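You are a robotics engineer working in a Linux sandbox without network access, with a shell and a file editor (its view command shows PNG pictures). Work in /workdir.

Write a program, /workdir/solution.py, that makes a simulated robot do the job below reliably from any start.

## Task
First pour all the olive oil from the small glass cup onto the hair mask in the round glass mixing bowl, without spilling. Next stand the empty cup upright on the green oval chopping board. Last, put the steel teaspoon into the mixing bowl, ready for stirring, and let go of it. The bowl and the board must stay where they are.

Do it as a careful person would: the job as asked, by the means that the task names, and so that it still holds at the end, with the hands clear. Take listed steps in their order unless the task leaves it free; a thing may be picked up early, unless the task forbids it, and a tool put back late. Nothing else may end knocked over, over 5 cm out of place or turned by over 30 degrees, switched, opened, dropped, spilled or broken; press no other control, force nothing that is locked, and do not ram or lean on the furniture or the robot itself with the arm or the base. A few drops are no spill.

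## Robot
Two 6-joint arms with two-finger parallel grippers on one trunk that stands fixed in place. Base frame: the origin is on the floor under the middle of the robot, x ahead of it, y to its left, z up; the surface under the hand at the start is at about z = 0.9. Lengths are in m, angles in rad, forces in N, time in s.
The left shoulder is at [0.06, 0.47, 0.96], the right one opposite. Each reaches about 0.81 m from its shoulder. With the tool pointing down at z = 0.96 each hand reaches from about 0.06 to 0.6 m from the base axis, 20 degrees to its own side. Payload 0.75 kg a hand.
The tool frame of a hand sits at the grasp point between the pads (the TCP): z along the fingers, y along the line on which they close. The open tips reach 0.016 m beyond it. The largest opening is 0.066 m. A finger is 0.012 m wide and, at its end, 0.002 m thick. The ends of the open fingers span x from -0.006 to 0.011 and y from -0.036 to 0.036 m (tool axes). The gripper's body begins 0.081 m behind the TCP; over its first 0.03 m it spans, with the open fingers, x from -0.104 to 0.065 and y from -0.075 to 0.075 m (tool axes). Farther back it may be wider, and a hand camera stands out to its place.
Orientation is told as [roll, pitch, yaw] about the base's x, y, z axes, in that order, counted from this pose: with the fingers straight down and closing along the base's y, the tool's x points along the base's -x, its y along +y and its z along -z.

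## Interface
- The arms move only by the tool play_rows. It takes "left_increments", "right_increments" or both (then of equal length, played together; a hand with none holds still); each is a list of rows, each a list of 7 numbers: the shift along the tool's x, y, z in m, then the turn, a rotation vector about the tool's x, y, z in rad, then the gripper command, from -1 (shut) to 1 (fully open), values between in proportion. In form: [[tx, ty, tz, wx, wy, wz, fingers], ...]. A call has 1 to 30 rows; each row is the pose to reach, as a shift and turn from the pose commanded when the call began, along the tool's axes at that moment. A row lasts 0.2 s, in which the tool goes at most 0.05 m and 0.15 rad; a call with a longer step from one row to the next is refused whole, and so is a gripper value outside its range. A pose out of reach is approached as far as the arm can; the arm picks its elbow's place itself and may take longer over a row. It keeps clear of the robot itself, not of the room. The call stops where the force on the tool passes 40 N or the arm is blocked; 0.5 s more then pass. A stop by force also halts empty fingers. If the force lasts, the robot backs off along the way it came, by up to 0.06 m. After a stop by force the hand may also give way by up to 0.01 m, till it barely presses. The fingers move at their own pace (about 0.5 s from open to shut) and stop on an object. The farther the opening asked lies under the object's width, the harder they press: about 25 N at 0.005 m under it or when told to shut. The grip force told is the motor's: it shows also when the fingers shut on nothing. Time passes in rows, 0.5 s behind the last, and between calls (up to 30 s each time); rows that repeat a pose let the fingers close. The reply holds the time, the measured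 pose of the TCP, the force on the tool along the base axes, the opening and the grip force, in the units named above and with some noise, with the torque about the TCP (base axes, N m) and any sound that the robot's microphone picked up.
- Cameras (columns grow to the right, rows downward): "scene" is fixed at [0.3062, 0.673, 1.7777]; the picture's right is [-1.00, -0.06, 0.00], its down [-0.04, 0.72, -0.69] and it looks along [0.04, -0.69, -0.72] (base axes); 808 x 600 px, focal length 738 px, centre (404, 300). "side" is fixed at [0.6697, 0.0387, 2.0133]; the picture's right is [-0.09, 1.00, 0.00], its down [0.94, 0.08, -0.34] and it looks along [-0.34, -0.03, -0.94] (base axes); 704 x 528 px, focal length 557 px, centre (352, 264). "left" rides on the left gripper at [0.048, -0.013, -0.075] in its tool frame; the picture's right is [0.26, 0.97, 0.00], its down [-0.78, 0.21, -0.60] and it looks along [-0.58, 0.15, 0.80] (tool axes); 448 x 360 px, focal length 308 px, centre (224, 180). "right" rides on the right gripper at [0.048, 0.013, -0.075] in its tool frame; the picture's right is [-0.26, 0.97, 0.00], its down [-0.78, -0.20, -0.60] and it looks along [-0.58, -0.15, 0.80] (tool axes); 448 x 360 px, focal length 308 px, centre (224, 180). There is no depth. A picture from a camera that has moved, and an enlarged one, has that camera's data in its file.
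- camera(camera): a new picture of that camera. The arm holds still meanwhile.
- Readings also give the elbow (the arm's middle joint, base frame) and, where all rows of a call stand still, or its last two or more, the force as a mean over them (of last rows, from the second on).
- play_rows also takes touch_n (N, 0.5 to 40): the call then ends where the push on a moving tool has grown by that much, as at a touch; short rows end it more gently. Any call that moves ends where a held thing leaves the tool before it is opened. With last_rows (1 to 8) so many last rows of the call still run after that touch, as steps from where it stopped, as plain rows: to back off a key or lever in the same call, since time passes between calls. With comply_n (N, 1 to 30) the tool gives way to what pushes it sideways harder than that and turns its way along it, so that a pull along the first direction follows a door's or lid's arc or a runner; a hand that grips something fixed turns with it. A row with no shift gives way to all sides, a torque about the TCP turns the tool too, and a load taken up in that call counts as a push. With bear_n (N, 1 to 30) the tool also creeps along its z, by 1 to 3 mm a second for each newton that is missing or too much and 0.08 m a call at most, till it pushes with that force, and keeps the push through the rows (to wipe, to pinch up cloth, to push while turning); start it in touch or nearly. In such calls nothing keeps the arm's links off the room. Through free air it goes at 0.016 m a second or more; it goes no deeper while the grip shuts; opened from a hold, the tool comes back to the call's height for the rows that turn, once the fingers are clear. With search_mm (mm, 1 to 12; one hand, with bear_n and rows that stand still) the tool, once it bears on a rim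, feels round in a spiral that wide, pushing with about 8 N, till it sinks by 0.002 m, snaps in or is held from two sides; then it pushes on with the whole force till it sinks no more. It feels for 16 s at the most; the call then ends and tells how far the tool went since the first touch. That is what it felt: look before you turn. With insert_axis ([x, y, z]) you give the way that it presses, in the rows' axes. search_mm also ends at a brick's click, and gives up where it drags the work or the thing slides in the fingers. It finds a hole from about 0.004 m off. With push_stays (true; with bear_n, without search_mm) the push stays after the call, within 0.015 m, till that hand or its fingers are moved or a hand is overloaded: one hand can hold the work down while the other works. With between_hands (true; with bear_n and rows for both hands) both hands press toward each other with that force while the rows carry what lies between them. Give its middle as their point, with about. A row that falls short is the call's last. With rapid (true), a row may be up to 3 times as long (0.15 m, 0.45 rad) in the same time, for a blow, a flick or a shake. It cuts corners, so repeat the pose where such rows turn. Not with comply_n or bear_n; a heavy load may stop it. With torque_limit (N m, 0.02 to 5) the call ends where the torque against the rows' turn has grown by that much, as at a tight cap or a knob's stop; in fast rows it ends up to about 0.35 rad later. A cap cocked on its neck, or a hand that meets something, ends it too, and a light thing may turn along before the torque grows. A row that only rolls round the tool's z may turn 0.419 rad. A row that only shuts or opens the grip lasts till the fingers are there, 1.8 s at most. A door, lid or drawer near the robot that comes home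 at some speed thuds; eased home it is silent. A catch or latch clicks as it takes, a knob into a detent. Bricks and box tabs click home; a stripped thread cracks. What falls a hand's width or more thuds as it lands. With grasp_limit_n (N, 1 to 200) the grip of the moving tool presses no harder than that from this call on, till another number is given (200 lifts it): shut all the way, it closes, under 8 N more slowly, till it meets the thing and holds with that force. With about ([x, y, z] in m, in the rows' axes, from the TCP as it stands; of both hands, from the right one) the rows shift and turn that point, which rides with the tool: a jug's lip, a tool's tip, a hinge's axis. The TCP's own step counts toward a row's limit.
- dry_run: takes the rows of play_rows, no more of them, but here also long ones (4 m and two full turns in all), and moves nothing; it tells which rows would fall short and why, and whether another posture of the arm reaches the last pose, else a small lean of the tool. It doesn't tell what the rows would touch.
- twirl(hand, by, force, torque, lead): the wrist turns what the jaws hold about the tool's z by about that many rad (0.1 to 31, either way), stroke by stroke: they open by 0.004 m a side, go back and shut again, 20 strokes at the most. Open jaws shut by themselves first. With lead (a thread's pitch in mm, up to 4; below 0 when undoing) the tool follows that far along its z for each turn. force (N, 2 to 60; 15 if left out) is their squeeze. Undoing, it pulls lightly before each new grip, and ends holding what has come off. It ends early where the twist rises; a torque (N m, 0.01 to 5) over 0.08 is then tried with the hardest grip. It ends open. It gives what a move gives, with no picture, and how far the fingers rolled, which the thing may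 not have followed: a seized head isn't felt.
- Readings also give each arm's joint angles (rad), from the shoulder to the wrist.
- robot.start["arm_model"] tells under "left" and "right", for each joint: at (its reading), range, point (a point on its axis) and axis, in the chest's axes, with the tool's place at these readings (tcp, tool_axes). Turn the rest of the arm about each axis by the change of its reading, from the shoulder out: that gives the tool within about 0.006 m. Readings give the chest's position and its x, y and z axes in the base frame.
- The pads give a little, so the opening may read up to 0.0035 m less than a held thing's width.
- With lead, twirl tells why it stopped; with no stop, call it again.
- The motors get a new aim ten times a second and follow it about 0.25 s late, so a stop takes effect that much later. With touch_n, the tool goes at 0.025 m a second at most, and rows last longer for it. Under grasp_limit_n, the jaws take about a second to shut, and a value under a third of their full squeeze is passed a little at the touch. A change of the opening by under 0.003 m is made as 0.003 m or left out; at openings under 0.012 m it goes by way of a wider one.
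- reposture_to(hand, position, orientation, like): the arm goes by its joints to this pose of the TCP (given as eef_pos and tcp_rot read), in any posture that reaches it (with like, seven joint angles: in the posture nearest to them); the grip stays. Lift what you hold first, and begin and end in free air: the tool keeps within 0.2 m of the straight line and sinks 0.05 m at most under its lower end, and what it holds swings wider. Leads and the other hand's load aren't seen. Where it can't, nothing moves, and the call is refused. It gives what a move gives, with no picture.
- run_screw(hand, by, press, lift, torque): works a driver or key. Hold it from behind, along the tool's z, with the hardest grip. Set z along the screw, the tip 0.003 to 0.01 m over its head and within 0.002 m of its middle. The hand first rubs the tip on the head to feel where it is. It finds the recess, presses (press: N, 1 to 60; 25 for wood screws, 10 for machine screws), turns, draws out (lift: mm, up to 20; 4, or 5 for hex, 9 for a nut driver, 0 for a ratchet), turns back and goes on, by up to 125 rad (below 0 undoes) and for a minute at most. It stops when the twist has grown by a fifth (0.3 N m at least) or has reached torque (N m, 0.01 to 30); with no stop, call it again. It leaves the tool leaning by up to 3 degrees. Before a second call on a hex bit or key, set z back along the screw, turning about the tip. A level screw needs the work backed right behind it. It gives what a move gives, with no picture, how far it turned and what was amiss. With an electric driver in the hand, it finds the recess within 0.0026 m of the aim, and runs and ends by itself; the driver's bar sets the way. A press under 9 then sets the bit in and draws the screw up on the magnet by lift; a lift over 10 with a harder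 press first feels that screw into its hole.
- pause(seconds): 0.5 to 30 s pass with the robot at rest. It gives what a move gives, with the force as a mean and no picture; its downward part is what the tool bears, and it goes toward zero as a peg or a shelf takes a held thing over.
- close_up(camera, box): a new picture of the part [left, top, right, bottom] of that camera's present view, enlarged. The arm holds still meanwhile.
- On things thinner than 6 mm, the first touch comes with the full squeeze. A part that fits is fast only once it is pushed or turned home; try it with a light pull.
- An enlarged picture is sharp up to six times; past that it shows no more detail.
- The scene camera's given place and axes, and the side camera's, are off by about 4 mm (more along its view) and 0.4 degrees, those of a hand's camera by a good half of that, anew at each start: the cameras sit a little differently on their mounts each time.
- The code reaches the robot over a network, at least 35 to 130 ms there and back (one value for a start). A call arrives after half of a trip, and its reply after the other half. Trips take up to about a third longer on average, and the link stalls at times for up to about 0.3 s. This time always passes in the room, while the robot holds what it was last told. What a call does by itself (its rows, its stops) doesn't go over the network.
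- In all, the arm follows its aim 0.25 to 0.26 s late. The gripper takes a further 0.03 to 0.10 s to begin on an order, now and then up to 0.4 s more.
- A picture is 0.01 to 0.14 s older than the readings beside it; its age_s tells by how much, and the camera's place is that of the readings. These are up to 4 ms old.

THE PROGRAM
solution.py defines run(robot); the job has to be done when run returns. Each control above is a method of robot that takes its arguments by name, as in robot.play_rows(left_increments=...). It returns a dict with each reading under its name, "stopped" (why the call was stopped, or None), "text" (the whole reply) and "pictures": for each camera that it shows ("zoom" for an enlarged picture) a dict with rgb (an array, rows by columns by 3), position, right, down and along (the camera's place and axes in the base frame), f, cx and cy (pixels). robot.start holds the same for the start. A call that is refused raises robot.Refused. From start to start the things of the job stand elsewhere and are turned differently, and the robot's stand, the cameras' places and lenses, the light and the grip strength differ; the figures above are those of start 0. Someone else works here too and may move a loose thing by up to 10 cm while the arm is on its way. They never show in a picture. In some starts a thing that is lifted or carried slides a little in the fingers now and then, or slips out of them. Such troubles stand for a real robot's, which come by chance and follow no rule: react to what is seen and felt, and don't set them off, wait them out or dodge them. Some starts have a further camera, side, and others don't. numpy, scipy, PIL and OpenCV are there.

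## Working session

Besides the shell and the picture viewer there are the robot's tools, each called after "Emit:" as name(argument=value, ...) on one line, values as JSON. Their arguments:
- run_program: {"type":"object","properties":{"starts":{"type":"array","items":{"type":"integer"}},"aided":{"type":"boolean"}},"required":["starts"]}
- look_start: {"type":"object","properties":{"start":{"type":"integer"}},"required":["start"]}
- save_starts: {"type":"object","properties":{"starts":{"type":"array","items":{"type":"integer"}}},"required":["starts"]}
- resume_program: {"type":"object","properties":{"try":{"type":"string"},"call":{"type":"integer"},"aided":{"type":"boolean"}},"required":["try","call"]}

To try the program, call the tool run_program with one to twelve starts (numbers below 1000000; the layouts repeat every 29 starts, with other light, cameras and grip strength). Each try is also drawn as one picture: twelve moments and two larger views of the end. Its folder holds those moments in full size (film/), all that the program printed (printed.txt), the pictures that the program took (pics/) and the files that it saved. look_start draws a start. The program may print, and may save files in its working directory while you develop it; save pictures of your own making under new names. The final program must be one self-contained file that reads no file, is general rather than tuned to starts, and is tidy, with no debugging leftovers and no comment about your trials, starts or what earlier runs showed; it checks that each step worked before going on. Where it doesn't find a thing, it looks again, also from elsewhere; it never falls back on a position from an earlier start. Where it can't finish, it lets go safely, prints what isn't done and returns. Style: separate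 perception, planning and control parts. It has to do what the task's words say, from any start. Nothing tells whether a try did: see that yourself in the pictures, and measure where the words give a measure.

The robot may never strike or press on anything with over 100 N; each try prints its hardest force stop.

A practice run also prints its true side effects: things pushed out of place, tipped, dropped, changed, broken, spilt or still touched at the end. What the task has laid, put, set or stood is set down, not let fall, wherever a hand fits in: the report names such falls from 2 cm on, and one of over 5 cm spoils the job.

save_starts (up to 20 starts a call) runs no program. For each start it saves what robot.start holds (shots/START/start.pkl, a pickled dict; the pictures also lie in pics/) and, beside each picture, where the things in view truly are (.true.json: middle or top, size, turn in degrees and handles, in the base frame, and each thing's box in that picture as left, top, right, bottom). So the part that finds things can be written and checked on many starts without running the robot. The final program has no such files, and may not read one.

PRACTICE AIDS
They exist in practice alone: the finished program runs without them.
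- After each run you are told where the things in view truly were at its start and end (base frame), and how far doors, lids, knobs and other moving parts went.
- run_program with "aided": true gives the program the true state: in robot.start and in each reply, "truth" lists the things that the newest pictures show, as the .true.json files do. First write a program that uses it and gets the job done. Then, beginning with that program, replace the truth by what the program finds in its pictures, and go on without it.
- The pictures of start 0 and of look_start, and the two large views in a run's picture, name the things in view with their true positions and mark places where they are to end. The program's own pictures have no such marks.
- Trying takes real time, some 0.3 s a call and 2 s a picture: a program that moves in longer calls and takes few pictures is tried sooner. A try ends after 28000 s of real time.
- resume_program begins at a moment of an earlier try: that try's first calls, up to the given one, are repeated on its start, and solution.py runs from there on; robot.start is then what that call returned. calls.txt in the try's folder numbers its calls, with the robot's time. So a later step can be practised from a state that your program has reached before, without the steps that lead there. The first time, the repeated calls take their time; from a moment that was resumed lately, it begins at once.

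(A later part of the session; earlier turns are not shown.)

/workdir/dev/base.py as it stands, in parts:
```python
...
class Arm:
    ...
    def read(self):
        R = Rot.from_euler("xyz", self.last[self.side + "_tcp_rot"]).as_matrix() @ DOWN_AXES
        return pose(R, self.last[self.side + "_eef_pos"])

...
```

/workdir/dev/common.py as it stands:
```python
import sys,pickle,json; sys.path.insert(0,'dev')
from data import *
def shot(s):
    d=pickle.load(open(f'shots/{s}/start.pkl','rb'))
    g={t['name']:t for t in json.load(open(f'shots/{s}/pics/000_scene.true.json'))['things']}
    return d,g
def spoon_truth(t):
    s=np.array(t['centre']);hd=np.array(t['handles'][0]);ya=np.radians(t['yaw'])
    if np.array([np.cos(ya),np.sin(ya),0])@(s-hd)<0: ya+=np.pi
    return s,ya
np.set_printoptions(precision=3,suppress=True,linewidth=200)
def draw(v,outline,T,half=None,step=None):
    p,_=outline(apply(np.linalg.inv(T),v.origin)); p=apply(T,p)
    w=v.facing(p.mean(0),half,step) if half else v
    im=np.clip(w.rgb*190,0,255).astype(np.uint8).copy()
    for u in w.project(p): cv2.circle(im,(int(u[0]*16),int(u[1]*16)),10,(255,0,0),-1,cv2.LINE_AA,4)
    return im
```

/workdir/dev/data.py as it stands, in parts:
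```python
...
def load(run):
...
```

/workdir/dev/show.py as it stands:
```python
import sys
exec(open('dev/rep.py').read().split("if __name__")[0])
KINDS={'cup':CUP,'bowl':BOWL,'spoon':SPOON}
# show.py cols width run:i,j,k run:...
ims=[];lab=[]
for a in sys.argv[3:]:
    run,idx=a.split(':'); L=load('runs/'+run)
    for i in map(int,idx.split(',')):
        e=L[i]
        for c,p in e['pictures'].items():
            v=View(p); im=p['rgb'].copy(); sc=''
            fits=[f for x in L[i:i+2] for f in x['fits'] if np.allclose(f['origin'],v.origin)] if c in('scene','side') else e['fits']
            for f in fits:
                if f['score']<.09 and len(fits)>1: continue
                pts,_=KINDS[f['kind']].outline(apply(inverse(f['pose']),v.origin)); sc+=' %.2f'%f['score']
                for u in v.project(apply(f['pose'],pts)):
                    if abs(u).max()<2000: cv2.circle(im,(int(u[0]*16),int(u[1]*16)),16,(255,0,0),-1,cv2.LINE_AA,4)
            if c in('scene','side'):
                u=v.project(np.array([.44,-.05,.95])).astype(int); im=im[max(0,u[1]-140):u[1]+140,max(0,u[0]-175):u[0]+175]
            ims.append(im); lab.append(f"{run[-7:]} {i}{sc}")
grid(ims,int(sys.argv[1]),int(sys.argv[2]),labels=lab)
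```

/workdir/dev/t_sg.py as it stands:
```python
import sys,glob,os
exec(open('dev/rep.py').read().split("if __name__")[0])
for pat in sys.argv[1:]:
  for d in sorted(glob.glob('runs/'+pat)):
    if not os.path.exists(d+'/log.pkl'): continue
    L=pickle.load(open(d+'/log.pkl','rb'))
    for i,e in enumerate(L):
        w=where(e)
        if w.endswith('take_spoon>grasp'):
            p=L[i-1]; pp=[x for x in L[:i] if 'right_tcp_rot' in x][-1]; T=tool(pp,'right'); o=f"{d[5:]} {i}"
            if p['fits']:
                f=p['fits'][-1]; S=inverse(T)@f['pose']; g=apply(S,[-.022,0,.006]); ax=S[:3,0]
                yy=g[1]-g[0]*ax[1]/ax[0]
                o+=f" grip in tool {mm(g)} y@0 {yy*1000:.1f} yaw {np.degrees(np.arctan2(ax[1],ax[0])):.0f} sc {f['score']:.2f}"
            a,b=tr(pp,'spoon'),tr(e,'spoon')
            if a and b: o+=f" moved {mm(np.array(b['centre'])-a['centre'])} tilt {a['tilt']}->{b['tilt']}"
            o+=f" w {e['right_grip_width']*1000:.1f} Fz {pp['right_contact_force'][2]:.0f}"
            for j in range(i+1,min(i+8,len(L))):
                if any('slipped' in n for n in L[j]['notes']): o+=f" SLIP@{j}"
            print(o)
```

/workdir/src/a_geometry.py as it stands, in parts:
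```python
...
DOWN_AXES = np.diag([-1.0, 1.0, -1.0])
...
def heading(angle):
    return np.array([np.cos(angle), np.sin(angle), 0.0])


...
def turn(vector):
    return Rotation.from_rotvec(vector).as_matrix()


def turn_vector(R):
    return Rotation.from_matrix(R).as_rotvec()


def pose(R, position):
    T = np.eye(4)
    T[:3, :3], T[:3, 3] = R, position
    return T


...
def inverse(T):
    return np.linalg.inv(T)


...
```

Emit:
run_program(starts=[14,19,22,23,24,25,26,27,28,36], aided=true)

```text
start 14: the program ran to its end; ended at 166 s after 107 calls; force stops 0; side effects: none; picture: runs/012_start14/film.png
truly, at the start (base frame, m): small glass cup middle [0.462, 0.155, 0.925], turned -94.0 degrees; glass mixing bowl middle [0.442, -0.025, 0.936], turned 170.0 degrees; green chopping board top [0.535, 0.34, 0.905], turned 0.0 degrees; teaspoon middle [0.425, -0.162, 0.907], turned 12.0 degrees; oval chopping board middle [0.52, 0.338, 0.902], turned 0.0 degrees; probe thermometer middle [0.575, -0.54, 0.907], turned -90.0 degrees; piece of avocado middle [0.621, 0.616, 0.917], turned -150.0 degrees; outer ring knob middle [0.641, -0.642, 0.958], turned to 0.0 degrees (shut 0.0, open 150.0); piece of avocado middle [0.615, 0.663, 0.915], turned -70.0 degrees; inner ring knob middle [0.671, -0.344, 0.958], turned to 0.0 degrees (shut 0.0, open 150.0)
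truly, at the end (base frame, m): small glass cup middle [0.511, 0.341, 0.93], turned -93.0 degrees; glass mixing bowl middle [0.442, -0.025, 0.936], turned 170.0 degrees; green chopping board top [0.535, 0.34, 0.905], turned 0.0 degrees; teaspoon middle [0.466, 0.012, 0.949], turned -131.0 degrees; oval chopping board middle [0.52, 0.338, 0.902], turned 0.0 degrees; probe thermometer middle [0.575, -0.54, 0.907], turned -90.0 degrees; outer ring knob middle [0.641, -0.642, 0.958], turned to 0.0 degrees (shut 0.0, open 150.0); inner ring knob middle [0.671, -0.344, 0.958], turned to 0.0 degrees (shut 0.0, open 150.0)
truly, parts that move: outer ring knob turns from 0 (shut) to 150 (open) degrees: 0 at the start, 0 to 0 on the way, 0 at the end; inner ring knob turns from 0 (shut) to 150 (open) degrees: 0 at the start, 0 to 0 on the way, 0 at the end; blender speed dial turns from 0 (shut) to 100 (open) degrees: 0 at the start, 0 to 0 on the way, 0 at the end
Done: the oil is poured, the cup stands on the board, the teaspoon is in the bowl.

start 19: the program ran to its end; ended at 148 s after 88 calls; force stops 0; side effects: none; picture: runs/012_start19/film.png
truly, at the start (base frame, m): small glass cup middle [0.39, 0.144, 0.925], turned -144.0 degrees; glass mixing bowl middle [0.37, -0.067, 0.936], turned 127.0 degrees; green chopping board top [0.485, 0.34, 0.905], turned 0.0 degrees; teaspoon middle [0.409, -0.296, 0.907], turned -74.0 degrees; oval chopping board middle [0.47, 0.338, 0.902], turned 0.0 degrees; probe thermometer middle [0.525, -0.54, 0.907], turned -90.0 degrees; outer ring knob middle [0.591, -0.642, 0.958], turned to 0.0 degrees (shut 0.0, open 150.0); piece of avocado middle [0.571, 0.616, 0.917], turned -150.0 degrees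; inner ring knob middle [0.621, -0.344, 0.958], turned to 0.0 degrees (shut 0.0, open 150.0); piece of avocado middle [0.565, 0.663, 0.915], turned -70.0 degrees; piece of avocado middle [0.622, 0.605, 0.917], turned 60.0 degrees; side plate middle [0.6, 0.64, 0.91], turned -90.0 degrees; piece of avocado middle [0.605, 0.645, 0.917], turned -15.0 degrees
truly, at the end (base frame, m): small glass cup middle [0.458, 0.344, 0.93], turned -129.0 degrees; glass mixing bowl middle [0.37, -0.067, 0.936], turned 127.0 degrees; green chopping board top [0.485, 0.34, 0.905], turned 0.0 degrees; teaspoon middle [0.403, -0.041, 0.948], turned -146.0 degrees; probe thermometer middle [0.525, -0.54, 0.907], turned -90.0 degrees; oval chopping board middle [0.47, 0.338, 0.902], turned 0.0 degrees; outer ring knob middle [0.591, -0.642, 0.958], turned to 0.0 degrees (shut 0.0, open 150.0); piece of avocado middle [0.571, 0.616, 0.917], turned -150.0 degrees; inner ring knob middle [0.621, -0.344, 0.958], turned to 0.0 degrees (shut 0.0, open 150.0); piece of avocado middle [0.565, 0.663, 0.915], turned -70.0 degrees; piece of avocado middle [0.622, 0.605, 0.917], turned 60.0 degrees; side plate middle [0.6, 0.64, 0.91], turned -90.0 degrees; piece of avocado middle [0.605, 0.645, 0.917], turned -15.0 degrees
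truly, parts that move: outer ring knob turns from 0 (shut) to 150 (open) degrees: 0 at the start, 0 to 0 on the way, 0 at the end; inner ring knob turns from 0 (shut) to 150 (open) degrees: 0 at the start, 0 to 0 on the way, 0 at the end; blender speed dial turns from 0 (shut) to 100 (open) degrees: 0 at the start, 0 to 0 on the way, 0 at the end
Done: the oil is poured, the cup stands on the board, the teaspoon is in the bowl.

start 22: the program ran to its end; ended at 153 s after 96 calls; force stops 0; side effects: none; picture: runs/012_start22/film.png
truly, at the start (base frame, m): small glass cup middle [0.44, 0.142, 0.925], turned 0.0 degrees; glass mixing bowl middle [0.454, -0.005, 0.936], turned -84.0 degrees; green chopping board top [0.485, 0.34, 0.905], turned 0.0 degrees; teaspoon middle [0.431, -0.189, 0.907], turned -97.0 degrees; oval chopping board middle [0.47, 0.338, 0.902], turned 0.0 degrees; probe thermometer middle [0.525, -0.54, 0.907], turned -90.0 degrees; outer ring knob middle [0.591, -0.642, 0.958], turned to 0.0 degrees (shut 0.0, open 150.0); piece of avocado middle [0.571, 0.616, 0.917], turned -150.0 degrees; inner ring knob middle [0.621, -0.344, 0.958], turned to 0.0 degrees (shut 0.0, open 150.0); piece of avocado middle [0.565, 0.663, 0.915], turned -70.0 degrees; piece of avocado middle [0.622, 0.605, 0.917], turned 60.0 degrees; side plate middle [0.6, 0.64, 0.91], turned -90.0 degrees; piece of avocado middle [0.605, 0.645, 0.917], turned -15.0 degrees
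truly, at the end (base frame, m): small glass cup middle [0.46, 0.323, 0.93], turned 2.0 degrees; glass mixing bowl middle [0.454, -0.005, 0.936], turned -84.0 degrees; green chopping board top [0.485, 0.34, 0.905], turned 0.0 degrees; teaspoon middle [0.474, 0.035, 0.949], turned -128.0 degrees; probe thermometer middle [0.525, -0.54, 0.907], turned -90.0 degrees; oval chopping board middle [0.47, 0.338, 0.902], turned 0.0 degrees; outer ring knob middle [0.591, -0.642, 0.958], turned to 0.0 degrees (shut 0.0, open 150.0); piece of avocado middle [0.571, 0.616, 0.917], turned -150.0 degrees; inner ring knob middle [0.621, -0.344, 0.958], turned to 0.0 degrees (shut 0.0, open 150.0); piece of avocado middle [0.565, 0.663, 0.915], turned -70.0 degrees; piece of avocado middle [0.622, 0.605, 0.917], turned 60.0 degrees; side plate middle [0.6, 0.64, 0.91], turned -90.0 degrees; piece of avocado middle [0.605, 0.645, 0.917], turned -15.0 degrees
truly, parts that move: outer ring knob turns from 0 (shut) to 150 (open) degrees: 0 at the start, 0 to 0 on the way, 0 at the end; inner ring knob turns from 0 (shut) to 150 (open) degrees: 0 at the start, 0 to 0 on the way, 0 at the end; blender speed dial turns from 0 (shut) to 100 (open) degrees: 0 at the start, 0 to 0 on the way, 0 at the end; blender drive coupling turns from 0 (shut) to 360 (open) degrees: -0 at the start, -0 to -0 on the way, -0 at the end
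Done: the oil is poured, the cup stands on the board, the teaspoon is in the bowl.

start 23: the program ran to its end; ended at 220 s after 131 calls; force stops 0; side effects: teaspoon is still touched; teaspoon was dropped, not set down; teaspoon was let fall 28 cm into its place; picture: runs/012_start23/film.png
truly, at the start (base frame, m): small glass cup middle [0.511, 0.069, 0.925], turned 2.0 degrees; glass mixing bowl middle [0.344, 0.006, 0.936], turned -11.0 degrees; green chopping board top [0.485, 0.29, 0.905], turned 0.0 degrees; teaspoon middle [0.45, -0.312, 0.907], turned 94.0 degrees; probe thermometer middle [0.525, -0.59, 0.907], turned -90.0 degrees; oval chopping board middle [0.47, 0.288, 0.902], turned 0.0 degrees; piece of avocado middle [0.571, 0.566, 0.917], turned -150.0 degrees; inner ring knob middle [0.621, -0.394, 0.958], turned to 0.0 degrees (shut 0.0, open 150.0); piece of avocado middle [0.565, 0.613, 0.915], turned -70.0 degrees; side plate middle [0.6, 0.59, 0.91], turned -90.0 degrees; piece of avocado middle [0.605, 0.595, 0.917], turned -15.0 degrees; piece of avocado middle [0.622, 0.555, 0.917], turned 60.0 degrees; outer ring knob middle [0.591, -0.692, 0.958], turned to 0.0 degrees (shut 0.0, open 150.0); piece of avocado middle [0.614, 0.633, 0.919], turned 140.0 degrees; piece of avocado middle [0.646, 0.585, 0.917], turned -80.0 degrees
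truly, at the end (base frame, m): small glass cup middle [0.471, 0.278, 0.93], turned -6.0 degrees; glass mixing bowl middle [0.344, 0.006, 0.936], turned -11.0 degrees; green chopping board top [0.485, 0.29, 0.905], turned 0.0 degrees; teaspoon middle [0.069, -0.134, 0.84], turned -163.0 degrees; probe thermometer middle [0.525, -0.59, 0.907], turned -90.0 degrees; oval chopping board middle [0.47, 0.288, 0.902], turned 0.0 degrees; piece of avocado middle [0.571, 0.566, 0.917], turned -150.0 degrees; inner ring knob middle [0.621, -0.394, 0.958], turned to 0.0 degrees (shut 0.0, open 150.0); piece of avocado middle [0.565, 0.613, 0.915], turned -70.0 degrees; side plate middle [0.6, 0.59, 0.91], turned -90.0 degrees; piece of avocado middle [0.605, 0.595, 0.917], turned -15.0 degrees; piece of avocado middle [0.622, 0.555, 0.917], turned 60.0 degrees; outer ring knob middle [0.591, -0.692, 0.958], turned to 0.0 degrees (shut 0.0, open 150.0); piece of avocado middle [0.614, 0.633, 0.919], turned 140.0 degrees; piece of avocado middle [0.646, 0.585, 0.917], turned -80.0 degrees
truly, parts that move: inner ring knob turns from 0 (shut) to 150 (open) degrees: 0 at the start, 0 to 0 on the way, 0 at the end; outer ring knob turns from 0 (shut) to 150 (open) degrees: 0 at the start, 0 to 0 on the way, 0 at the end; blender speed dial turns from 0 (shut) to 100 (open) degrees: 0 at the start, 0 to 0 on the way, 0 at the end; blender drive coupling turns from 0 (shut) to 360 (open) degrees: -0 at the start, -0 to -0 on the way, -0 at the end
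trouble at 69 the spoon is not where it was expected
trouble at 98 the spoon slipped out of the fingers
trouble at 130 the spoon was not found
Not done (the spoon was not found): put the teaspoon into the bowl

start 24: the program ran to its end; ended at 140 s after 91 calls; force stops 0; side effects: none; picture: runs/012_start24/film.png
truly, at the start (base frame, m): small glass cup middle [0.391, 0.166, 0.925], turned -49.0 degrees; glass mixing bowl middle [0.412, -0.02, 0.936], turned -24.0 degrees; green chopping board top [0.485, 0.39, 0.905], turned 0.0 degrees; teaspoon middle [0.401, -0.235, 0.907], turned 171.0 degrees; oval chopping board middle [0.47, 0.388, 0.902], turned 0.0 degrees; probe thermometer middle [0.525, -0.49, 0.907], turned -90.0 degrees; outer ring knob middle [0.591, -0.592, 0.958], turned to 0.0 degrees (shut 0.0, open 150.0); piece of avocado middle [0.571, 0.666, 0.917], turned -150.0 degrees; inner ring knob middle [0.621, -0.294, 0.958], turned to 0.0 degrees (shut 0.0, open 150.0); piece of avocado middle [0.565, 0.713, 0.915], turned -70.0 degrees; piece of avocado middle [0.622, 0.655, 0.917], turned 60.0 degrees; side plate middle [0.6, 0.69, 0.91], turned -90.0 degrees; piece of avocado middle [0.605, 0.695, 0.917], turned -15.0 degrees
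truly, at the end (base frame, m): small glass cup middle [0.464, 0.39, 0.93], turned -36.0 degrees; glass mixing bowl middle [0.412, -0.02, 0.936], turned -24.0 degrees; green chopping board top [0.485, 0.39, 0.905], turned 0.0 degrees; teaspoon middle [0.437, 0.011, 0.948], turned -137.0 degrees; oval chopping board middle [0.47, 0.388, 0.902], turned 0.0 degrees; probe thermometer middle [0.525, -0.49, 0.907], turned -90.0 degrees; outer ring knob middle [0.591, -0.592, 0.958], turned to 0.0 degrees (shut 0.0, open 150.0); inner ring knob middle [0.621, -0.294, 0.958], turned to 0.0 degrees (shut 0.0, open 150.0); piece of avocado middle [0.622, 0.655, 0.917], turned 60.0 degrees; side plate middle [0.6, 0.69, 0.91], turned -90.0 degrees
truly, parts that move: outer ring knob turns from 0 (shut) to 150 (open) degrees: 0 at the start, 0 to 0 on the way, 0 at the end; inner ring knob turns from 0 (shut) to 150 (open) degrees: 0 at the start, 0 to 0 on the way, 0 at the end
Done: the oil is poured, the cup stands on the board, the teaspoon is in the bowl.

start 25: the program ran to its end; ended at 188 s after 84 calls; force stops 0; side effects: oil cup tipped; spilled 20 ml or g; oil cup was dropped, not set down; something was spilt; picture: runs/012_start25/film.png
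truly, at the start (base frame, m): small glass cup middle [0.515, 0.108, 0.925], turned 5.0 degrees; glass mixing bowl middle [0.45, -0.068, 0.936], turned 168.0 degrees; green chopping board top [0.535, 0.29, 0.905], turned 0.0 degrees; teaspoon middle [0.56, -0.285, 0.907], turned -91.0 degrees; probe thermometer middle [0.575, -0.59, 0.907], turned -90.0 degrees; oval chopping board middle [0.52, 0.288, 0.902], turned 0.0 degrees; piece of avocado middle [0.621, 0.566, 0.917], turned -150.0 degrees; piece of avocado middle [0.615, 0.613, 0.915], turned -70.0 degrees; inner ring knob middle [0.671, -0.394, 0.958], turned to 0.0 degrees (shut 0.0, open 150.0); side plate middle [0.65, 0.59, 0.91], turned -90.0 degrees; piece of avocado middle [0.655, 0.595, 0.917], turned -15.0 degrees; piece of avocado middle [0.672, 0.555, 0.917], turned 60.0 degrees
truly, at the end (base frame, m): small glass cup middle [0.647, -0.06, 0.934], turned 55.0 degrees; glass mixing bowl middle [0.45, -0.068, 0.936], turned 168.0 degrees; green chopping board top [0.535, 0.29, 0.905], turned 0.0 degrees; teaspoon middle [0.56, -0.285, 0.907], turned -91.0 degrees; probe thermometer middle [0.575, -0.59, 0.907], turned -90.0 degrees; oval chopping board middle [0.52, 0.288, 0.902], turned 0.0 degrees; piece of avocado middle [0.621, 0.566, 0.917], turned -150.0 degrees; piece of avocado middle [0.615, 0.613, 0.915], turned -70.0 degrees; inner ring knob middle [0.671, -0.394, 0.958], turned to 0.0 degrees (shut 0.0, open 150.0); side plate middle [0.65, 0.59, 0.91], turned -90.0 degrees; piece of avocado middle [0.655, 0.595, 0.917], turned -15.0 degrees; piece of avocado middle [0.672, 0.555, 0.917], turned 60.0 degrees
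truly, parts that move: inner ring knob turns from 0 (shut) to 150 (open) degrees: 0 at the start, 0 to 0 on the way, 0 at the end; blender speed dial turns from 0 (shut) to 100 (open) degrees: 0 at the start, 0 to 0 on the way, 0 at the end
trouble at 19 the cup slipped out of the fingers
trouble at 27 no free way to reach the cup
trouble at 36 no free way to reach the cup
trouble at 43 no free way to look from above
trouble at 49 no free way to reach the cup
trouble at 54 no free way to look from above
trouble at 56 no free way to look from above
trouble at 80 the fingers did not close on the cup as they should
Not done (the fingers did not close on the cup as they should): pour the oil onto the hair mask; stand the cup on the board; put the teaspoon into the bowl

start 26: the program ran to its end; ended at 150 s after 91 calls; force stops 0; side effects: none; picture: runs/012_start26/film.png
truly, at the start (base frame, m): small glass cup middle [0.514, 0.112, 0.925], turned -9.0 degrees; glass mixing bowl middle [0.47, -0.05, 0.936], turned -90.0 degrees; green chopping board top [0.485, 0.29, 0.905], turned 0.0 degrees; teaspoon middle [0.296, -0.179, 0.907], turned 153.0 degrees; probe thermometer middle [0.525, -0.59, 0.907], turned -90.0 degrees; oval chopping board middle [0.47, 0.288, 0.902], turned 0.0 degrees; piece of avocado middle [0.571, 0.566, 0.917], turned -150.0 degrees; piece of avocado middle [0.565, 0.613, 0.915], turned -70.0 degrees; inner ring knob middle [0.621, -0.394, 0.958], turned to 0.0 degrees (shut 0.0, open 150.0); side plate middle [0.6, 0.59, 0.91], turned -90.0 degrees; piece of avocado middle [0.605, 0.595, 0.917], turned -15.0 degrees; piece of avocado middle [0.622, 0.555, 0.917], turned 60.0 degrees; outer ring knob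 middle [0.591, -0.692, 0.958], turned to 0.0 degrees (shut 0.0, open 150.0); piece of avocado middle [0.614, 0.633, 0.919], turned 140.0 degrees; piece of avocado middle [0.646, 0.585, 0.917], turned -80.0 degrees
truly, at the end (base frame, m): small glass cup middle [0.465, 0.272, 0.93], turned 4.0 degrees; glass mixing bowl middle [0.47, -0.05, 0.936], turned -90.0 degrees; green chopping board top [0.485, 0.29, 0.905], turned 0.0 degrees; teaspoon middle [0.491, -0.02, 0.946], turned -136.0 degrees; probe thermometer middle [0.525, -0.59, 0.907], turned -90.0 degrees; oval chopping board middle [0.47, 0.288, 0.902], turned 0.0 degrees; piece of avocado middle [0.571, 0.566, 0.917], turned -150.0 degrees; inner ring knob middle [0.621, -0.394, 0.958], turned to 0.0 degrees (shut 0.0, open 150.0); piece of avocado middle [0.565, 0.613, 0.915], turned -70.0 degrees; side plate middle [0.6, 0.59, 0.91], turned -90.0 degrees; piece of avocado middle [0.605, 0.595, 0.917], turned -15.0 degrees; piece of avocado middle [0.622, 0.555, 0.917], turned 60.0 degrees; outer ring knob middle [0.591, -0.692, 0.958], turned to 0.0 degrees (shut 0.0, open 150.0); piece of avocado middle [0.614, 0.633, 0.919], turned 140.0 degrees; piece of avocado middle [0.646, 0.585, 0.917], turned -80.0 degrees
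truly, parts that move: inner ring knob turns from 0 (shut) to 150 (open) degrees: 0 at the start, 0 to 0 on the way, 0 at the end; outer ring knob turns from 0 (shut) to 150 (open) degrees: 0 at the start, 0 to 0 on the way, 0 at the end; blender speed dial turns from 0 (shut) to 100 (open) degrees: 0 at the start, 0 to 0 on the way, 0 at the end; blender drive coupling turns from 0 (shut) to 360 (open) degrees: -0 at the start, -0 to -0 on the way, -0 at the end
Done: the oil is poured, the cup stands on the board, the teaspoon is in the bowl.

start 27: the program ran to its end; ended at 144 s after 92 calls; force stops 0; side effects: none; picture: runs/012_start27/film.png
truly, at the start (base frame, m): small glass cup middle [0.531, 0.107, 0.925], turned -1.0 degrees; glass mixing bowl middle [0.391, -0.121, 0.936], turned 159.0 degrees; green chopping board top [0.485, 0.29, 0.905], turned 0.0 degrees; teaspoon middle [0.408, -0.321, 0.907], turned -126.0 degrees; probe thermometer middle [0.525, -0.59, 0.907], turned -90.0 degrees; oval chopping board middle [0.47, 0.288, 0.902], turned 0.0 degrees; piece of avocado middle [0.571, 0.566, 0.917], turned -150.0 degrees; inner ring knob middle [0.621, -0.394, 0.958], turned to 0.0 degrees (shut 0.0, open 150.0); piece of avocado middle [0.565, 0.613, 0.915], turned -70.0 degrees; side plate middle [0.6, 0.59, 0.91], turned -90.0 degrees; piece of avocado middle [0.605, 0.595, 0.917], turned -15.0 degrees; piece of avocado middle [0.622, 0.555, 0.917], turned 60.0 degrees; outer ring knob middle [0.591, -0.692, 0.958], turned to 0.0 degrees (shut 0.0, open 150.0); piece of avocado middle [0.614, 0.633, 0.919], turned 140.0 degrees; piece of avocado middle [0.646, 0.585, 0.917], turned -80.0 degrees
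truly, at the end (base frame, m): small glass cup middle [0.47, 0.295, 0.93], turned 6.0 degrees; glass mixing bowl middle [0.391, -0.121, 0.936], turned 159.0 degrees; green chopping board top [0.485, 0.29, 0.905], turned 0.0 degrees; teaspoon middle [0.423, -0.11, 0.946], turned -159.0 degrees; probe thermometer middle [0.525, -0.59, 0.907], turned -90.0 degrees; oval chopping board middle [0.47, 0.288, 0.902], turned 0.0 degrees; piece of avocado middle [0.571, 0.566, 0.917], turned -150.0 degrees; inner ring knob middle [0.621, -0.394, 0.958], turned to 0.0 degrees (shut 0.0, open 150.0); piece of avocado middle [0.565, 0.613, 0.915], turned -70.0 degrees; side plate middle [0.6, 0.59, 0.91], turned -90.0 degrees; piece of avocado middle [0.605, 0.595, 0.917], turned -15.0 degrees; piece of avocado middle [0.622, 0.555, 0.917], turned 60.0 degrees; outer ring knob middle [0.591, -0.692, 0.958], turned to 0.0 degrees (shut 0.0, open 150.0); piece of avocado middle [0.614, 0.633, 0.919], turned 140.0 degrees; piece of avocado middle [0.646, 0.585, 0.917], turned -80.0 degrees
truly, parts that move: inner ring knob turns from 0 (shut) to 150 (open) degrees: 0 at the start, 0 to 0 on the way, 0 at the end; outer ring knob turns from 0 (shut) to 150 (open) degrees: 0 at the start, 0 to 0 on the way, 0 at the end; blender speed dial turns from 0 (shut) to 100 (open) degrees: 0 at the start, 0 to 0 on the way, 0 at the end
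Done: the oil is poured, the cup stands on the board, the teaspoon is in the bowl.

start 28: the program ran to its end; ended at 285 s after 185 calls; force stops 0; side effects: none; picture: runs/012_start28/film.png
truly, at the start (base frame, m): small glass cup middle [0.525, 0.165, 0.925], turned -105.0 degrees; glass mixing bowl middle [0.47, 0.0, 0.936], turned -90.0 degrees; green chopping board top [0.485, 0.34, 0.905], turned 0.0 degrees; teaspoon middle [0.359, -0.174, 0.907], turned -98.0 degrees; oval chopping board middle [0.47, 0.338, 0.902], turned 0.0 degrees; probe thermometer middle [0.525, -0.54, 0.907], turned -90.0 degrees; outer ring knob middle [0.591, -0.642, 0.958], turned to 0.0 degrees (shut 0.0, open 150.0); piece of avocado middle [0.571, 0.616, 0.917], turned -150.0 degrees; inner ring knob middle [0.621, -0.344, 0.958], turned to 0.0 degrees (shut 0.0, open 150.0); piece of avocado middle [0.565, 0.663, 0.915], turned -70.0 degrees; piece of avocado middle [0.622, 0.605, 0.917], turned 60.0 degrees; side plate middle [0.6, 0.64, 0.91], turned -90.0 degrees; piece of avocado middle [0.605, 0.645, 0.917], turned -15.0 degrees
truly, at the end (base frame, m): small glass cup middle [0.474, 0.33, 0.93], turned -115.0 degrees; glass mixing bowl middle [0.472, 0.003, 0.936], turned -92.0 degrees; green chopping board top [0.485, 0.34, 0.905], turned 0.0 degrees; teaspoon middle [0.472, 0.031, 0.943], turned -122.0 degrees; probe thermometer middle [0.525, -0.54, 0.907], turned -90.0 degrees; oval chopping board middle [0.47, 0.338, 0.902], turned 0.0 degrees; outer ring knob middle [0.591, -0.642, 0.958], turned to 0.0 degrees (shut 0.0, open 150.0); piece of avocado middle [0.571, 0.616, 0.917], turned -150.0 degrees; inner ring knob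 middle [0.621, -0.344, 0.958], turned to 0.0 degrees (shut 0.0, open 150.0); piece of avocado middle [0.565, 0.663, 0.915], turned -70.0 degrees; piece of avocado middle [0.622, 0.605, 0.917], turned 60.0 degrees; side plate middle [0.6, 0.64, 0.91], turned -90.0 degrees; piece of avocado middle [0.605, 0.645, 0.917], turned -15.0 degrees; piece of avocado middle [0.614, 0.683, 0.919], turned 140.0 degrees
truly, parts that move: outer ring knob turns from 0 (shut) to 150 (open) degrees: 0 at the start, 0 to 0 on the way, 0 at the end; inner ring knob turns from 0 (shut) to 150 (open) degrees: 0 at the start, 0 to 0 on the way, 0 at the end; blender speed dial turns from 0 (shut) to 100 (open) degrees: 0 at the start, 0 to 0 on the way, 0 at the end
trouble at 94 the spoon slipped out of the fingers
trouble at 108 no free way to reach the spoon
trouble at 153 the spoon does not show in the bowl
trouble at 184 the spoon was not found
Not done (the spoon was not found): put the teaspoon into the bowl

start 36: the program ran to its end; ended at 145 s after 95 calls; force stops 0; side effects: none; picture: runs/012_start36/film.png
truly, at the start (base frame, m): small glass cup middle [0.438, 0.147, 0.925], turned -92.0 degrees; glass mixing bowl middle [0.47, 0.0, 0.936], turned -90.0 degrees; green chopping board top [0.485, 0.34, 0.905], turned 0.0 degrees; teaspoon middle [0.39, -0.15, 0.907], turned -21.0 degrees; oval chopping board middle [0.47, 0.338, 0.902], turned 0.0 degrees; probe thermometer middle [0.525, -0.54, 0.907], turned -90.0 degrees; piece of avocado middle [0.571, 0.616, 0.917], turned -150.0 degrees; outer ring knob middle [0.591, -0.642, 0.958], turned to 0.0 degrees (shut 0.0, open 150.0); inner ring knob middle [0.621, -0.344, 0.958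], turned to 0.0 degrees (shut 0.0, open 150.0); piece of avocado middle [0.565, 0.663, 0.915], turned -70.0 degrees; piece of avocado middle [0.622, 0.605, 0.917], turned 60.0 degrees; side plate middle [0.6, 0.64, 0.91], turned -90.0 degrees; piece of avocado middle [0.605, 0.645, 0.917], turned -15.0 degrees; piece of avocado middle [0.614, 0.683, 0.919], turned 140.0 degrees
truly, at the end (base frame, m): small glass cup middle [0.491, 0.345, 0.93], turned -71.0 degrees; glass mixing bowl middle [0.47, 0.0, 0.936], turned -90.0 degrees; green chopping board top [0.485, 0.34, 0.905], turned 0.0 degrees; teaspoon middle [0.482, 0.036, 0.947], turned -126.0 degrees; oval chopping board middle [0.47, 0.338, 0.902], turned 0.0 degrees; probe thermometer middle [0.525, -0.54, 0.907], turned -90.0 degrees; outer ring knob middle [0.591, -0.642, 0.958], turned to 0.0 degrees (shut 0.0, open 150.0); inner ring knob middle [0.621, -0.344, 0.958], turned to 0.0 degrees (shut 0.0, open 150.0); side plate middle [0.6, 0.64, 0.91], turned -90.0 degrees
truly, parts that move: outer ring knob turns from 0 (shut) to 150 (open) degrees: 0 at the start, 0 to 0 on the way, 0 at the end; inner ring knob turns from 0 (shut) to 150 (open) degrees: 0 at the start, 0 to 0 on the way, 0 at the end; blender speed dial turns from 0 (shut) to 100 (open) degrees: 0 at the start, 0 to 0 on the way, 0 at the end; blender drive coupling turns from 0 (shut) to 360 (open) degrees: -0 at the start, -0 to -0 on the way, -0 at the end; right cupboard door turns from 0 (shut) to 108 (open) degrees: 0 at the start, 0 to 0 on the way, 0 at the end
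Done: the oil is poured, the cup stands on the board, the teaspoon is in the bowl.
```

```bash
cd /workdir; python3 dev/t_sg.py '012*'; python3 dev/rep.py 012_start25 3 22 | cut -c1-190; python3 dev/rep.py 012_start23 88 99 | cut -c1-190; python3 dev/rep.py 012_start28 82 96 | cut -c1-190; python3 - <<'E'
import pickle
for r,i in (('012_start25',19),('012_start23',98),('012_start28',94)):
    L=pickle.load(open(f'/workdir/runs/{r}/log.pkl','rb')); print(r, len(L[i]['kw'][list(L[i]['kw'])[0]]), L[i]['text'][:420].replace('\n',' | '))
E
```

```text
012_start14 92 grip in tool [-11 1 10] y@0 1.3 yaw 0 sc 0.16 moved [0 2 0] tilt 0->11 w 5.4 Fz 11
012_start19 74 grip in tool [-9 1 10] y@0 1.0 yaw -1 sc 0.23 moved [2 0 0] tilt 0->0 w 5.1 Fz 7
012_start22 82 grip in tool [-7 0 13] y@0 0.2 yaw 0 sc 0.20 moved [3 -1 0] tilt 0->0 w 5.6 Fz 2
012_start23 94 grip in tool [-9 -1 10] y@0 -1.1 yaw 0 sc 0.22 moved [-3 0 1] tilt 13->21 w 5.0 Fz 10 SLIP@98
012_start24 76 grip in tool [-11 -1 13] y@0 -0.5 yaw 0 sc 0.25 moved [0 -1 0] tilt 0->1 w 5.6 Fz 6
012_start26 76 grip in tool [-10 -1 12] y@0 -0.6 yaw -0 sc 0.20 moved [0 0 0] tilt 0->0 w 5.7 Fz 9
012_start27 78 grip in tool [-10 0 13] y@0 -0.4 yaw 1 sc 0.24 moved [-2 1 0] tilt 0->2 w 5.5 Fz 9
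012_start28 90 grip in tool [-7 2 12] y@0 1.6 yaw 0 sc 0.24 moved [-8 2 1] tilt 0->8 w 6.0 Fz 10 SLIP@94
012_start28 138 grip in tool [-6 -3 6] y@0 -1.7 yaw 16 sc 0.17 moved [-1 -4 0] tilt 18->8 w 6.6 Fz 9
012_start36 82 grip in tool [-6 1 12] y@0 1.2 yaw 0 sc 0.29 moved [1 2 0] tilt 0->1 w 5.8 Fz 9
3 pour_oil>sight>look_at left {bowl 0.17 0.93 [447 -79 974] d[-1 8 4] r[-2  0  0]}
4 _oil>take_cup>sight>look_at>travel  t8 [454 145 1047] lag[1 3 4] w66.0 Fz6 | [515 108 925] tilt 0 z[900 951]
5 pour_oil>take_cup>sight>look_at left {cup 0.24 1.00 [514 102 953] d[-2 3 2] r[-2 -1 -1]}
6 pour_oil>take_cup>travel  t10 [503 175 1013] lag[0 2 18] w36.0 Fz0 | [515 108 925] tilt 0 z[900 951]
7 pour_oil>take_cup>reach  t12 [517 159 1011] lag[3 -3 2] w36.0 Fz1 | [515 108 925] tilt 0 z[900 951]
8 pour_oil>take_cup>reach  t13 [520 153 994] lag[1 -2 3] w36.0 Fz1 | [515 108 925] tilt 0 z[900 951]
9 pour_oil>take_cup>recheck left {cup 0.17 0.75 [519 107 953] d[5 4 1] r[-1  1  0]}
10 pour_oil>take_cup>reach  t16 [546 132 948] lag[0 -3 3] w36.0 Fz0 | [515 108 925] tilt 0 z[900 951]
11 pour_oil>take_cup>recheck left {cup 0.24 0.46 [519 106 951] d[1 0 -2] r[ 0 -3  0]}
12 pour_oil>take_cup>reach  t17 [547 128 945] lag[-2 -1 5] w36.0 Fz3 | [515 108 925] tilt 0 z[900 951]
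13 pour_oil>take_cup>reach  t18 [545 129 941] lag[-2 -1 12] w36.0 Fz0 | [515 108 925] tilt 0 z[900 951]
14 pour_oil>take_cup>reach  t18 [545 131 939] lag[-1 -2 20] w36.0 Fz-3 | [515 108 925] tilt 0 z[900 951]
15 pour_oil>take_cup>reach  t20 [543 128 942] lag[1 0 25] w36.0 Fz-8 | [515 108 925] tilt 0 z[900 951]
16 pour_oil>take_cup>grasp  t22 [544 129 944] lag[0 -1 23] w7.4 Fz-0 | [516 109 926] tilt 3 z[899 954]
17 pour_oil>take_cup>rise>reach  t23 [544 129 977] lag[0 -1 30] w6.5 Fz-10 | [518 108 958] tilt 5 z[928 988]
18 pour_oil>take_cup>check_hold left {cup 0.27 0.40 [522 103 985] d[4 -3 4] r[-7 -8  2]}
19 pour_oil>bring_cup_over_bowl>carry  t28 [464 6 1095] lag[0 0 0] w0.0 Fz1 STOP | [548 16 934] tilt 68 z[883 984] the cup slipped out of the fingers
20 step_back>release  t29 [464 7 1095] lag[0 0 0] w31.9 Fz-1 | [548 16 934] tilt 69 z[883 984]
21 pour_oil>survey scene {bowl 0.14 1.00 [446 -76 970] d[-3 1 0] r[ 0  0 -2]} {cup 0.11 1.00 [556 -2 954] d[-8 -1 3] r[ 0  0 -1]} {cup 0.09 0.94 [657 556 952] d[-12 5 1] r[0 0 3]}
22 pour_oil>sight>look_at>travel  t32 [371 32 1088] lag[-3 2 10] w66.0 Fz6 | [548 16 934] tilt 69 z[883 984]
88 put_spoon>take_spoon>touch_down  t143 [386 -331 923] lag[-2 0 -4] w32.0 Fz6 | [389 -316 907] tilt 13 z[897 918]
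89 put_spoon>take_spoon>touch_down  t144 [386 -331 919] lag[-2 0 -4] w32.0 Fz6 | [389 -316 907] tilt 13 z[897 918]
90 put_spoon>take_spoon>touch_down  t145 [386 -331 916] lag[-2 0 -5] w32.0 Fz11 | [389 -316 907] tilt 13 z[897 918]
91 put_spoon>take_spoon>touch_down  t146 [386 -331 916] lag[-3 1 -8] w32.7 Fz20 | [389 -316 907] tilt 13 z[897 918]
92 put_spoon>take_spoon>touch_down  t146 [386 -331 916] lag[-2 1 -4] w32.3 Fz10 | [389 -316 907] tilt 13 z[897 918]
93 put_spoon>take_spoon>recheck right {spoon 0.22 0.67 [385 -318 900] d[1 2 0] r[-2  0  0]}
94 put_spoon>take_spoon>grasp  t148 [385 -331 916] lag[-1 1 -4] w5.0 Fz9 | [386 -316 908] tilt 21 z[896 919]
95 put_spoon>take_spoon>rise>reach  t151 [383 -331 981] lag[1 1 11] w1.3 Fz-9 | [386 -317 979] tilt 82 z[955 1002]
96 put_spoon>take_spoon>rise>reach  t152 [384 -331 996] lag[2 0 11] w1.3 Fz-8 | [386 -317 994] tilt 84 z[969 1019]
97 put_spoon>take_spoon>check_hold right {spoon 0.11 0.17 [383 -313 981] d[-1 5 1] r[0 0 0]} {spoon 0.25 0.72 [386 -300 1002] d[2 19 22] r[ 58   2 -10]}
98 put_spoon>lean_spoon>travel  t159 [276 -56 1140] lag[0 1 -1] w0.0 Fz6 | [269 -59 1135] tilt 142 z[1087 1183] the spoon slipped out of the fingers
99 step_back>release  t162 [276 -56 1139] lag[0 1 0] w32.0 Fz-0 | [69 -134 840] tilt 0 z[833 847]
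82 put_spoon>take_spoon>touch_down  t123 [360 -157 916] lag[-2 1 -3] w32.4 Fz11 | [359 -174 907] tilt 0 z[900 914]
83 put_spoon>take_spoon>recheck right {spoon 0.24 0.63 [356 -172 900] d[1 -3 0] r[-1  0 -1]}
84 put_spoon>take_spoon>reach  t124 [360 -157 916] lag[-5 1 -3] w31.8 Fz12 | [359 -174 907] tilt 0 z[900 914]
85 put_spoon>take_spoon>reach  t125 [360 -157 917] lag[-7 2 -3] w31.5 Fz11 | [359 -174 907] tilt 0 z[900 914]
86 put_spoon>take_spoon>recheck right {spoon 0.24 0.65 [356 -171 899] d[1 -2 -1] r[-1  0  0]}
87 put_spoon>take_spoon>reach  t126 [360 -158 917] lag[-9 2 -3] w31.2 Fz10 | [359 -174 907] tilt 0 z[900 914]
88 put_spoon>take_spoon>reach  t127 [359 -157 917] lag[-10 2 -3] w30.9 Fz10 | [359 -174 907] tilt 0 z[900 914]
89 put_spoon>take_spoon>recheck right {spoon 0.24 0.65 [356 -172 899] d[1 -3 -1] r[0 0 0]}
90 put_spoon>take_spoon>grasp  t129 [351 -155 916] lag[-2 0 -2] w6.0 Fz10 | [351 -172 908] tilt 8 z[898 917]
91 put_spoon>take_spoon>rise>reach  t132 [349 -157 977] lag[0 2 16] w6.0 Fz-8 | [349 -175 969] tilt 7 z[959 980]
92 put_spoon>take_spoon>rise>reach  t133 [351 -155 995] lag[-1 2 17] w6.0 Fz-8 | [352 -173 987] tilt 8 z[977 996]
93 put_spoon>take_spoon>check_hold right {spoon 0.36 0.39 [348 -170 976] d[-2 -2 -3] r[1 0 0]}
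94 put_spoon>lean_spoon>travel  t137 [409 -78 1071] lag[0 0 0] w0.0 Fz-4 STOP | [359 -4 907] tilt 18 z[896 919] the spoon slipped out of the fingers
95 step_back>release  t139 [409 -78 1071] lag[0 0 0] w32.1 Fz-1 | [359 -4 907] tilt 18 z[896 919]
96 put_spoon>spoon_in_bowl>travel  t140 [398 -70 1102] lag[0 3 -5] w66.0 Fz-9 | [359 -4 907] tilt 18 z[896 919]
012_start25 17 t: 27.6 | left_eef_pos: [0.4637, 0.0062, 1.0949] | left_tcp_rot: [0.365, -0.594, -1.145] | left_contact_force: [1.6, -3.2, 0.9] | left_torque: [-0.16, -0.25, -0.09] | left_grip_width: 0.0 | left_gripper_force: 25.9 | left_joint angles: [0.932, 0.527, 0.0, 0.843, -0.265, 1.14, -0.07] | left_elbow: [0.181, 0.3077, 1.189] | right_eef_pos: [0.3006, -0.4695, 1.1586] | right_tcp_rot: [-0.004, 0.003, 0.007] | right_contact_force: [1.5, -0.7, 1.0
012_start23 30 t: 159.4 | left_eef_pos: [0.3019, 0.4685, 1.1583] | left_tcp_rot: [0.002, 0.004, 0.002] | left_contact_force: [2.1, 0.2, 0.4] | left_torque: [0.03, -0.01, -0.01] | left_grip_width: 0.066 | left_gripper_force: 0.2 | left_joint angles: [0.009, -0.333, 0.0, 1.581, -0.002, 1.897, 0.009] | left_elbow: [0.0181, 0.4699, 1.263] | right_eef_pos: [0.2764, -0.0556, 1.1401] | right_tcp_rot: [1.421, -0.782, 0.402] | right_contact_force: [2.6, 0.3, 5.6
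012_start28 16 t: 136.7 | left_eef_pos: [0.3017, 0.469, 1.157] | left_tcp_rot: [0.0, 0.007, -0.002] | left_contact_force: [-1.8, -0.6, -0.8] | left_torque: [0.03, 0.13, -0.01] | left_grip_width: 0.066 | left_gripper_force: 0.2 | left_joint angles: [0.003, -0.333, 0.0, 1.587, 0.0, 1.895, 0.002] | left_elbow: [0.0179, 0.4699, 1.2631] | right_eef_pos: [0.409, -0.0777, 1.0711] | right_tcp_rot: [-0.18, -0.424, 1.231] | right_contact_force: [-3.0, -3.7, -3.8]
```

```bash
cd /workdir; python3 - <<'E'
import pickle
for r,i in (('012_start25',19),('012_start28',94),('010_start22',84),('009_start5',82)):
    L=pickle.load(open(f'/workdir/runs/{r}/log.pkl','rb')); print(r, [l for l in L[i]['text'].split('\n') if not l.startswith(('left_','right_','chest','t:','truth'))], L[i]['left_gripper_force'], L[i-1].get('left_gripper_force'), L[i]['right_gripper_force'])
E
python3 dev/show.py 3 448 012_start25:11,18 012_start23:93,97 012_start28:89,93
```

```text
012_start25 ["left joints allow a turn about the tool's z of: [2.967, -3.142]", 'stopped in row 15 (left hand): the held thing left the tool; the commanded pose is now the measured one'] 25.9 None 0.1
012_start28 ["right joints allow a turn about the tool's z of: [3.316, -2.618]", 'stopped in row 9 (right hand): the held thing left the tool; the commanded pose is now the measured one'] 0.2 None 21.7
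010_start22 ["right joints allow a turn about the tool's z of: [3.665, -2.269]", 'stopped in row 9 (right hand): the held thing left the tool; the commanded pose is now the measured one'] 0.0 0.2 25.2
009_start5 ["right joints allow a turn about the tool's z of: [2.967, -2.967]", 'stopped in row 10 (right hand): the held thing left the tool; the commanded pose is now the measured one'] 0.1 None 16.6
```

View /workdir/dev/t.png

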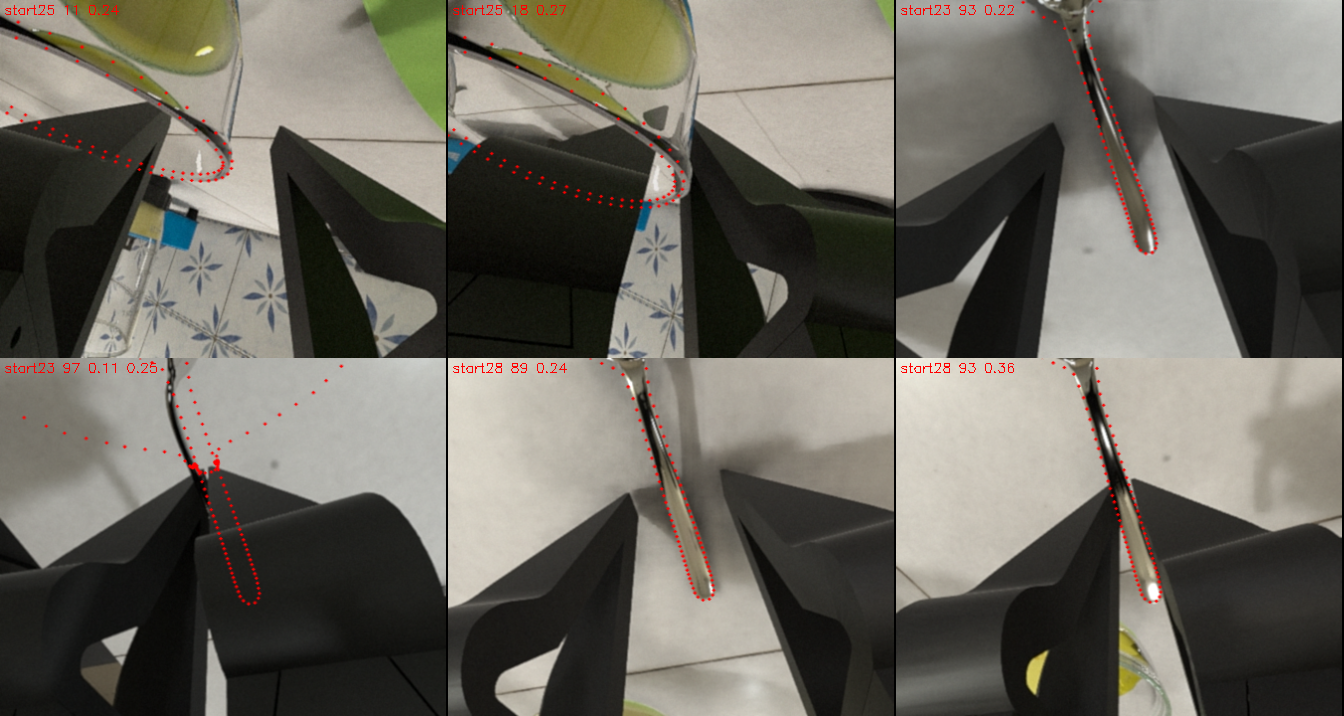

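```bash
cd /workdir; python3 - <<'E'
import pickle,json
L=pickle.load(open('runs/012_start25/log.pkl','rb'))
rows=L[19]['kw']['left_increments']
src=open('src/a_geometry.py').read()
open('solution.py','w').write(src+f'''
rows={json.dumps(rows)}
np.set_printoptions(precision=3,suppress=True)
def run(robot):
    P=[np.eye(4)]+[pose(turn(r[3:6]),r[:3]) for r in rows]
    for i in range(0,len(rows),2):
        D=[inverse(P[i])@T for T in P[i+1:i+3]]
        r=robot.play_rows(left_increments=[[*d[:3,3].tolist(),*turn_vector(d[:3,:3]).tolist(),-1] for d in D])
        c=[t for t in r['truth'] if 'cup' in t['name']]
        print(i,round(r['t'],1),np.array(r['left_eef_pos']),r['left_grip_width'],r['left_gripper_force'],c and (np.array(c[0]['centre'])-r['left_eef_pos'],c[0]['tilt'],c[0]['foot_top_z']),r['stopped'])
        if r['stopped']: break
''')
E
```

```text
(no output)
```

Emit:
resume_program(try="012_start25", call=18, aided=true)

```text
start 25: the program ran to its end; ended at 30 s after 6 calls; force stops 0; side effects: oil cup tipped; spilled 17 ml or g; oil cup was dropped, not set down; something was spilt; picture: runs/013_start25/film.png
truly, at the start (base frame, m): small glass cup middle [0.515, 0.108, 0.925], turned 5.0 degrees; glass mixing bowl middle [0.45, -0.068, 0.936], turned 168.0 degrees; green chopping board top [0.535, 0.29, 0.905], turned 0.0 degrees; teaspoon middle [0.56, -0.285, 0.907], turned -91.0 degrees; probe thermometer middle [0.575, -0.59, 0.907], turned -90.0 degrees; oval chopping board middle [0.52, 0.288, 0.902], turned 0.0 degrees; piece of avocado middle [0.621, 0.566, 0.917], turned -150.0 degrees; piece of avocado middle [0.615, 0.613, 0.915], turned -70.0 degrees; inner ring knob middle [0.671, -0.394, 0.958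], turned to 0.0 degrees (shut 0.0, open 150.0); side plate middle [0.65, 0.59, 0.91], turned -90.0 degrees; piece of avocado middle [0.655, 0.595, 0.917], turned -15.0 degrees; piece of avocado middle [0.672, 0.555, 0.917], turned 60.0 degrees
truly, at the end (base frame, m): small glass cup middle [0.517, 0.077, 0.934], turned 78.0 degrees; glass mixing bowl middle [0.45, -0.068, 0.936], turned 168.0 degrees; green chopping board top [0.535, 0.29, 0.905], turned 0.0 degrees; teaspoon middle [0.56, -0.285, 0.907], turned -91.0 degrees; oval chopping board middle [0.52, 0.288, 0.902], turned 0.0 degrees; blender jug middle [0.711, -0.167, 1.011], turned -15.0 degrees; probe thermometer middle [0.575, -0.59, 0.907], turned -90.0 degrees; inner ring knob middle [0.671, -0.394, 0.958], turned to 0.0 degrees (shut 0.0, open 150.0)
truly, parts that move: inner ring knob turns from 0 (shut) to 150 (open) degrees: 0 at the start, 0 to 0 on the way, 0 at the end; blender speed dial turns from 0 (shut) to 100 (open) degrees: 0 at the start, 0 to 0 on the way, 0 at the end
0 24.4 [0.542 0.13  0.989] 0.0065 33.0 (array([-0.026, -0.022, -0.02 ]), 6, [0.938, 1.0]) None
2 25.3 [0.527 0.13  1.005] 0.0065 33.0 (array([-0.025, -0.021, -0.02 ]), 6, [0.954, 1.015]) None
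4 26.3 [0.504 0.119 1.022] 0.0065 33.1 (array([-0.024, -0.018, -0.023]), 7, [0.968, 1.03]) None
6 27.2 [0.486 0.098 1.046] 0.0065 32.5 (array([-0.023, -0.015, -0.026]), 12, [0.985, 1.056]) None
8 28.2 [0.469 0.07  1.087] 0.0065 33.2 (array([-0.021, -0.013, -0.028]), 17, [1.018, 1.099]) None
10 29.9 [0.463 0.036 1.096] 0.0 25.7 (array([ 0.054,  0.041, -0.162]), 69, [0.887, 0.98]) stopped in row 2 (left hand): the held thing left the tool; the commanded pose is now the measured one
```

```bash
cd /workdir; python3 - <<'E'
src=open('src/a_geometry.py').read()
open('solution.py','w').write(src+'''
np.set_printoptions(precision=3,suppress=True)
def run(robot):
    R = Rotation.from_euler("xyz", robot.start["left_tcp_rot"]).as_matrix() @ DOWN_AXES
    def go(rows):
        r=robot.play_rows(left_increments=rows)
        c=[t for t in r['truth'] if 'cup' in t['name']]
        print(round(r['t'],1),np.array(r['left_eef_pos']),r['left_grip_width'],r['left_gripper_force'],c and (np.array(c[0]['centre'])-r['left_eef_pos'],c[0]['tilt']),r['stopped'])
        return r['stopped']
    # tilt in place, as at the end of the carry
    w=R.T@(heading(-0.9)*0.35)
    if go([[0,0,0,*(w*s).tolist(),-1] for s in np.linspace(0,1,6)[1:]]): return
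    if go([[0,0,0,*(-w*s).tolist(),-1] for s in np.linspace(0,1,6)[1:]]): return
    for i in range(7):
        d=R.T@np.array([-0.012,0,0.022])
        if go([[*(d*s).tolist(),0,0,0,-1] for s in (.5,1)]): return
''')
E
```

```text
(no output)
```

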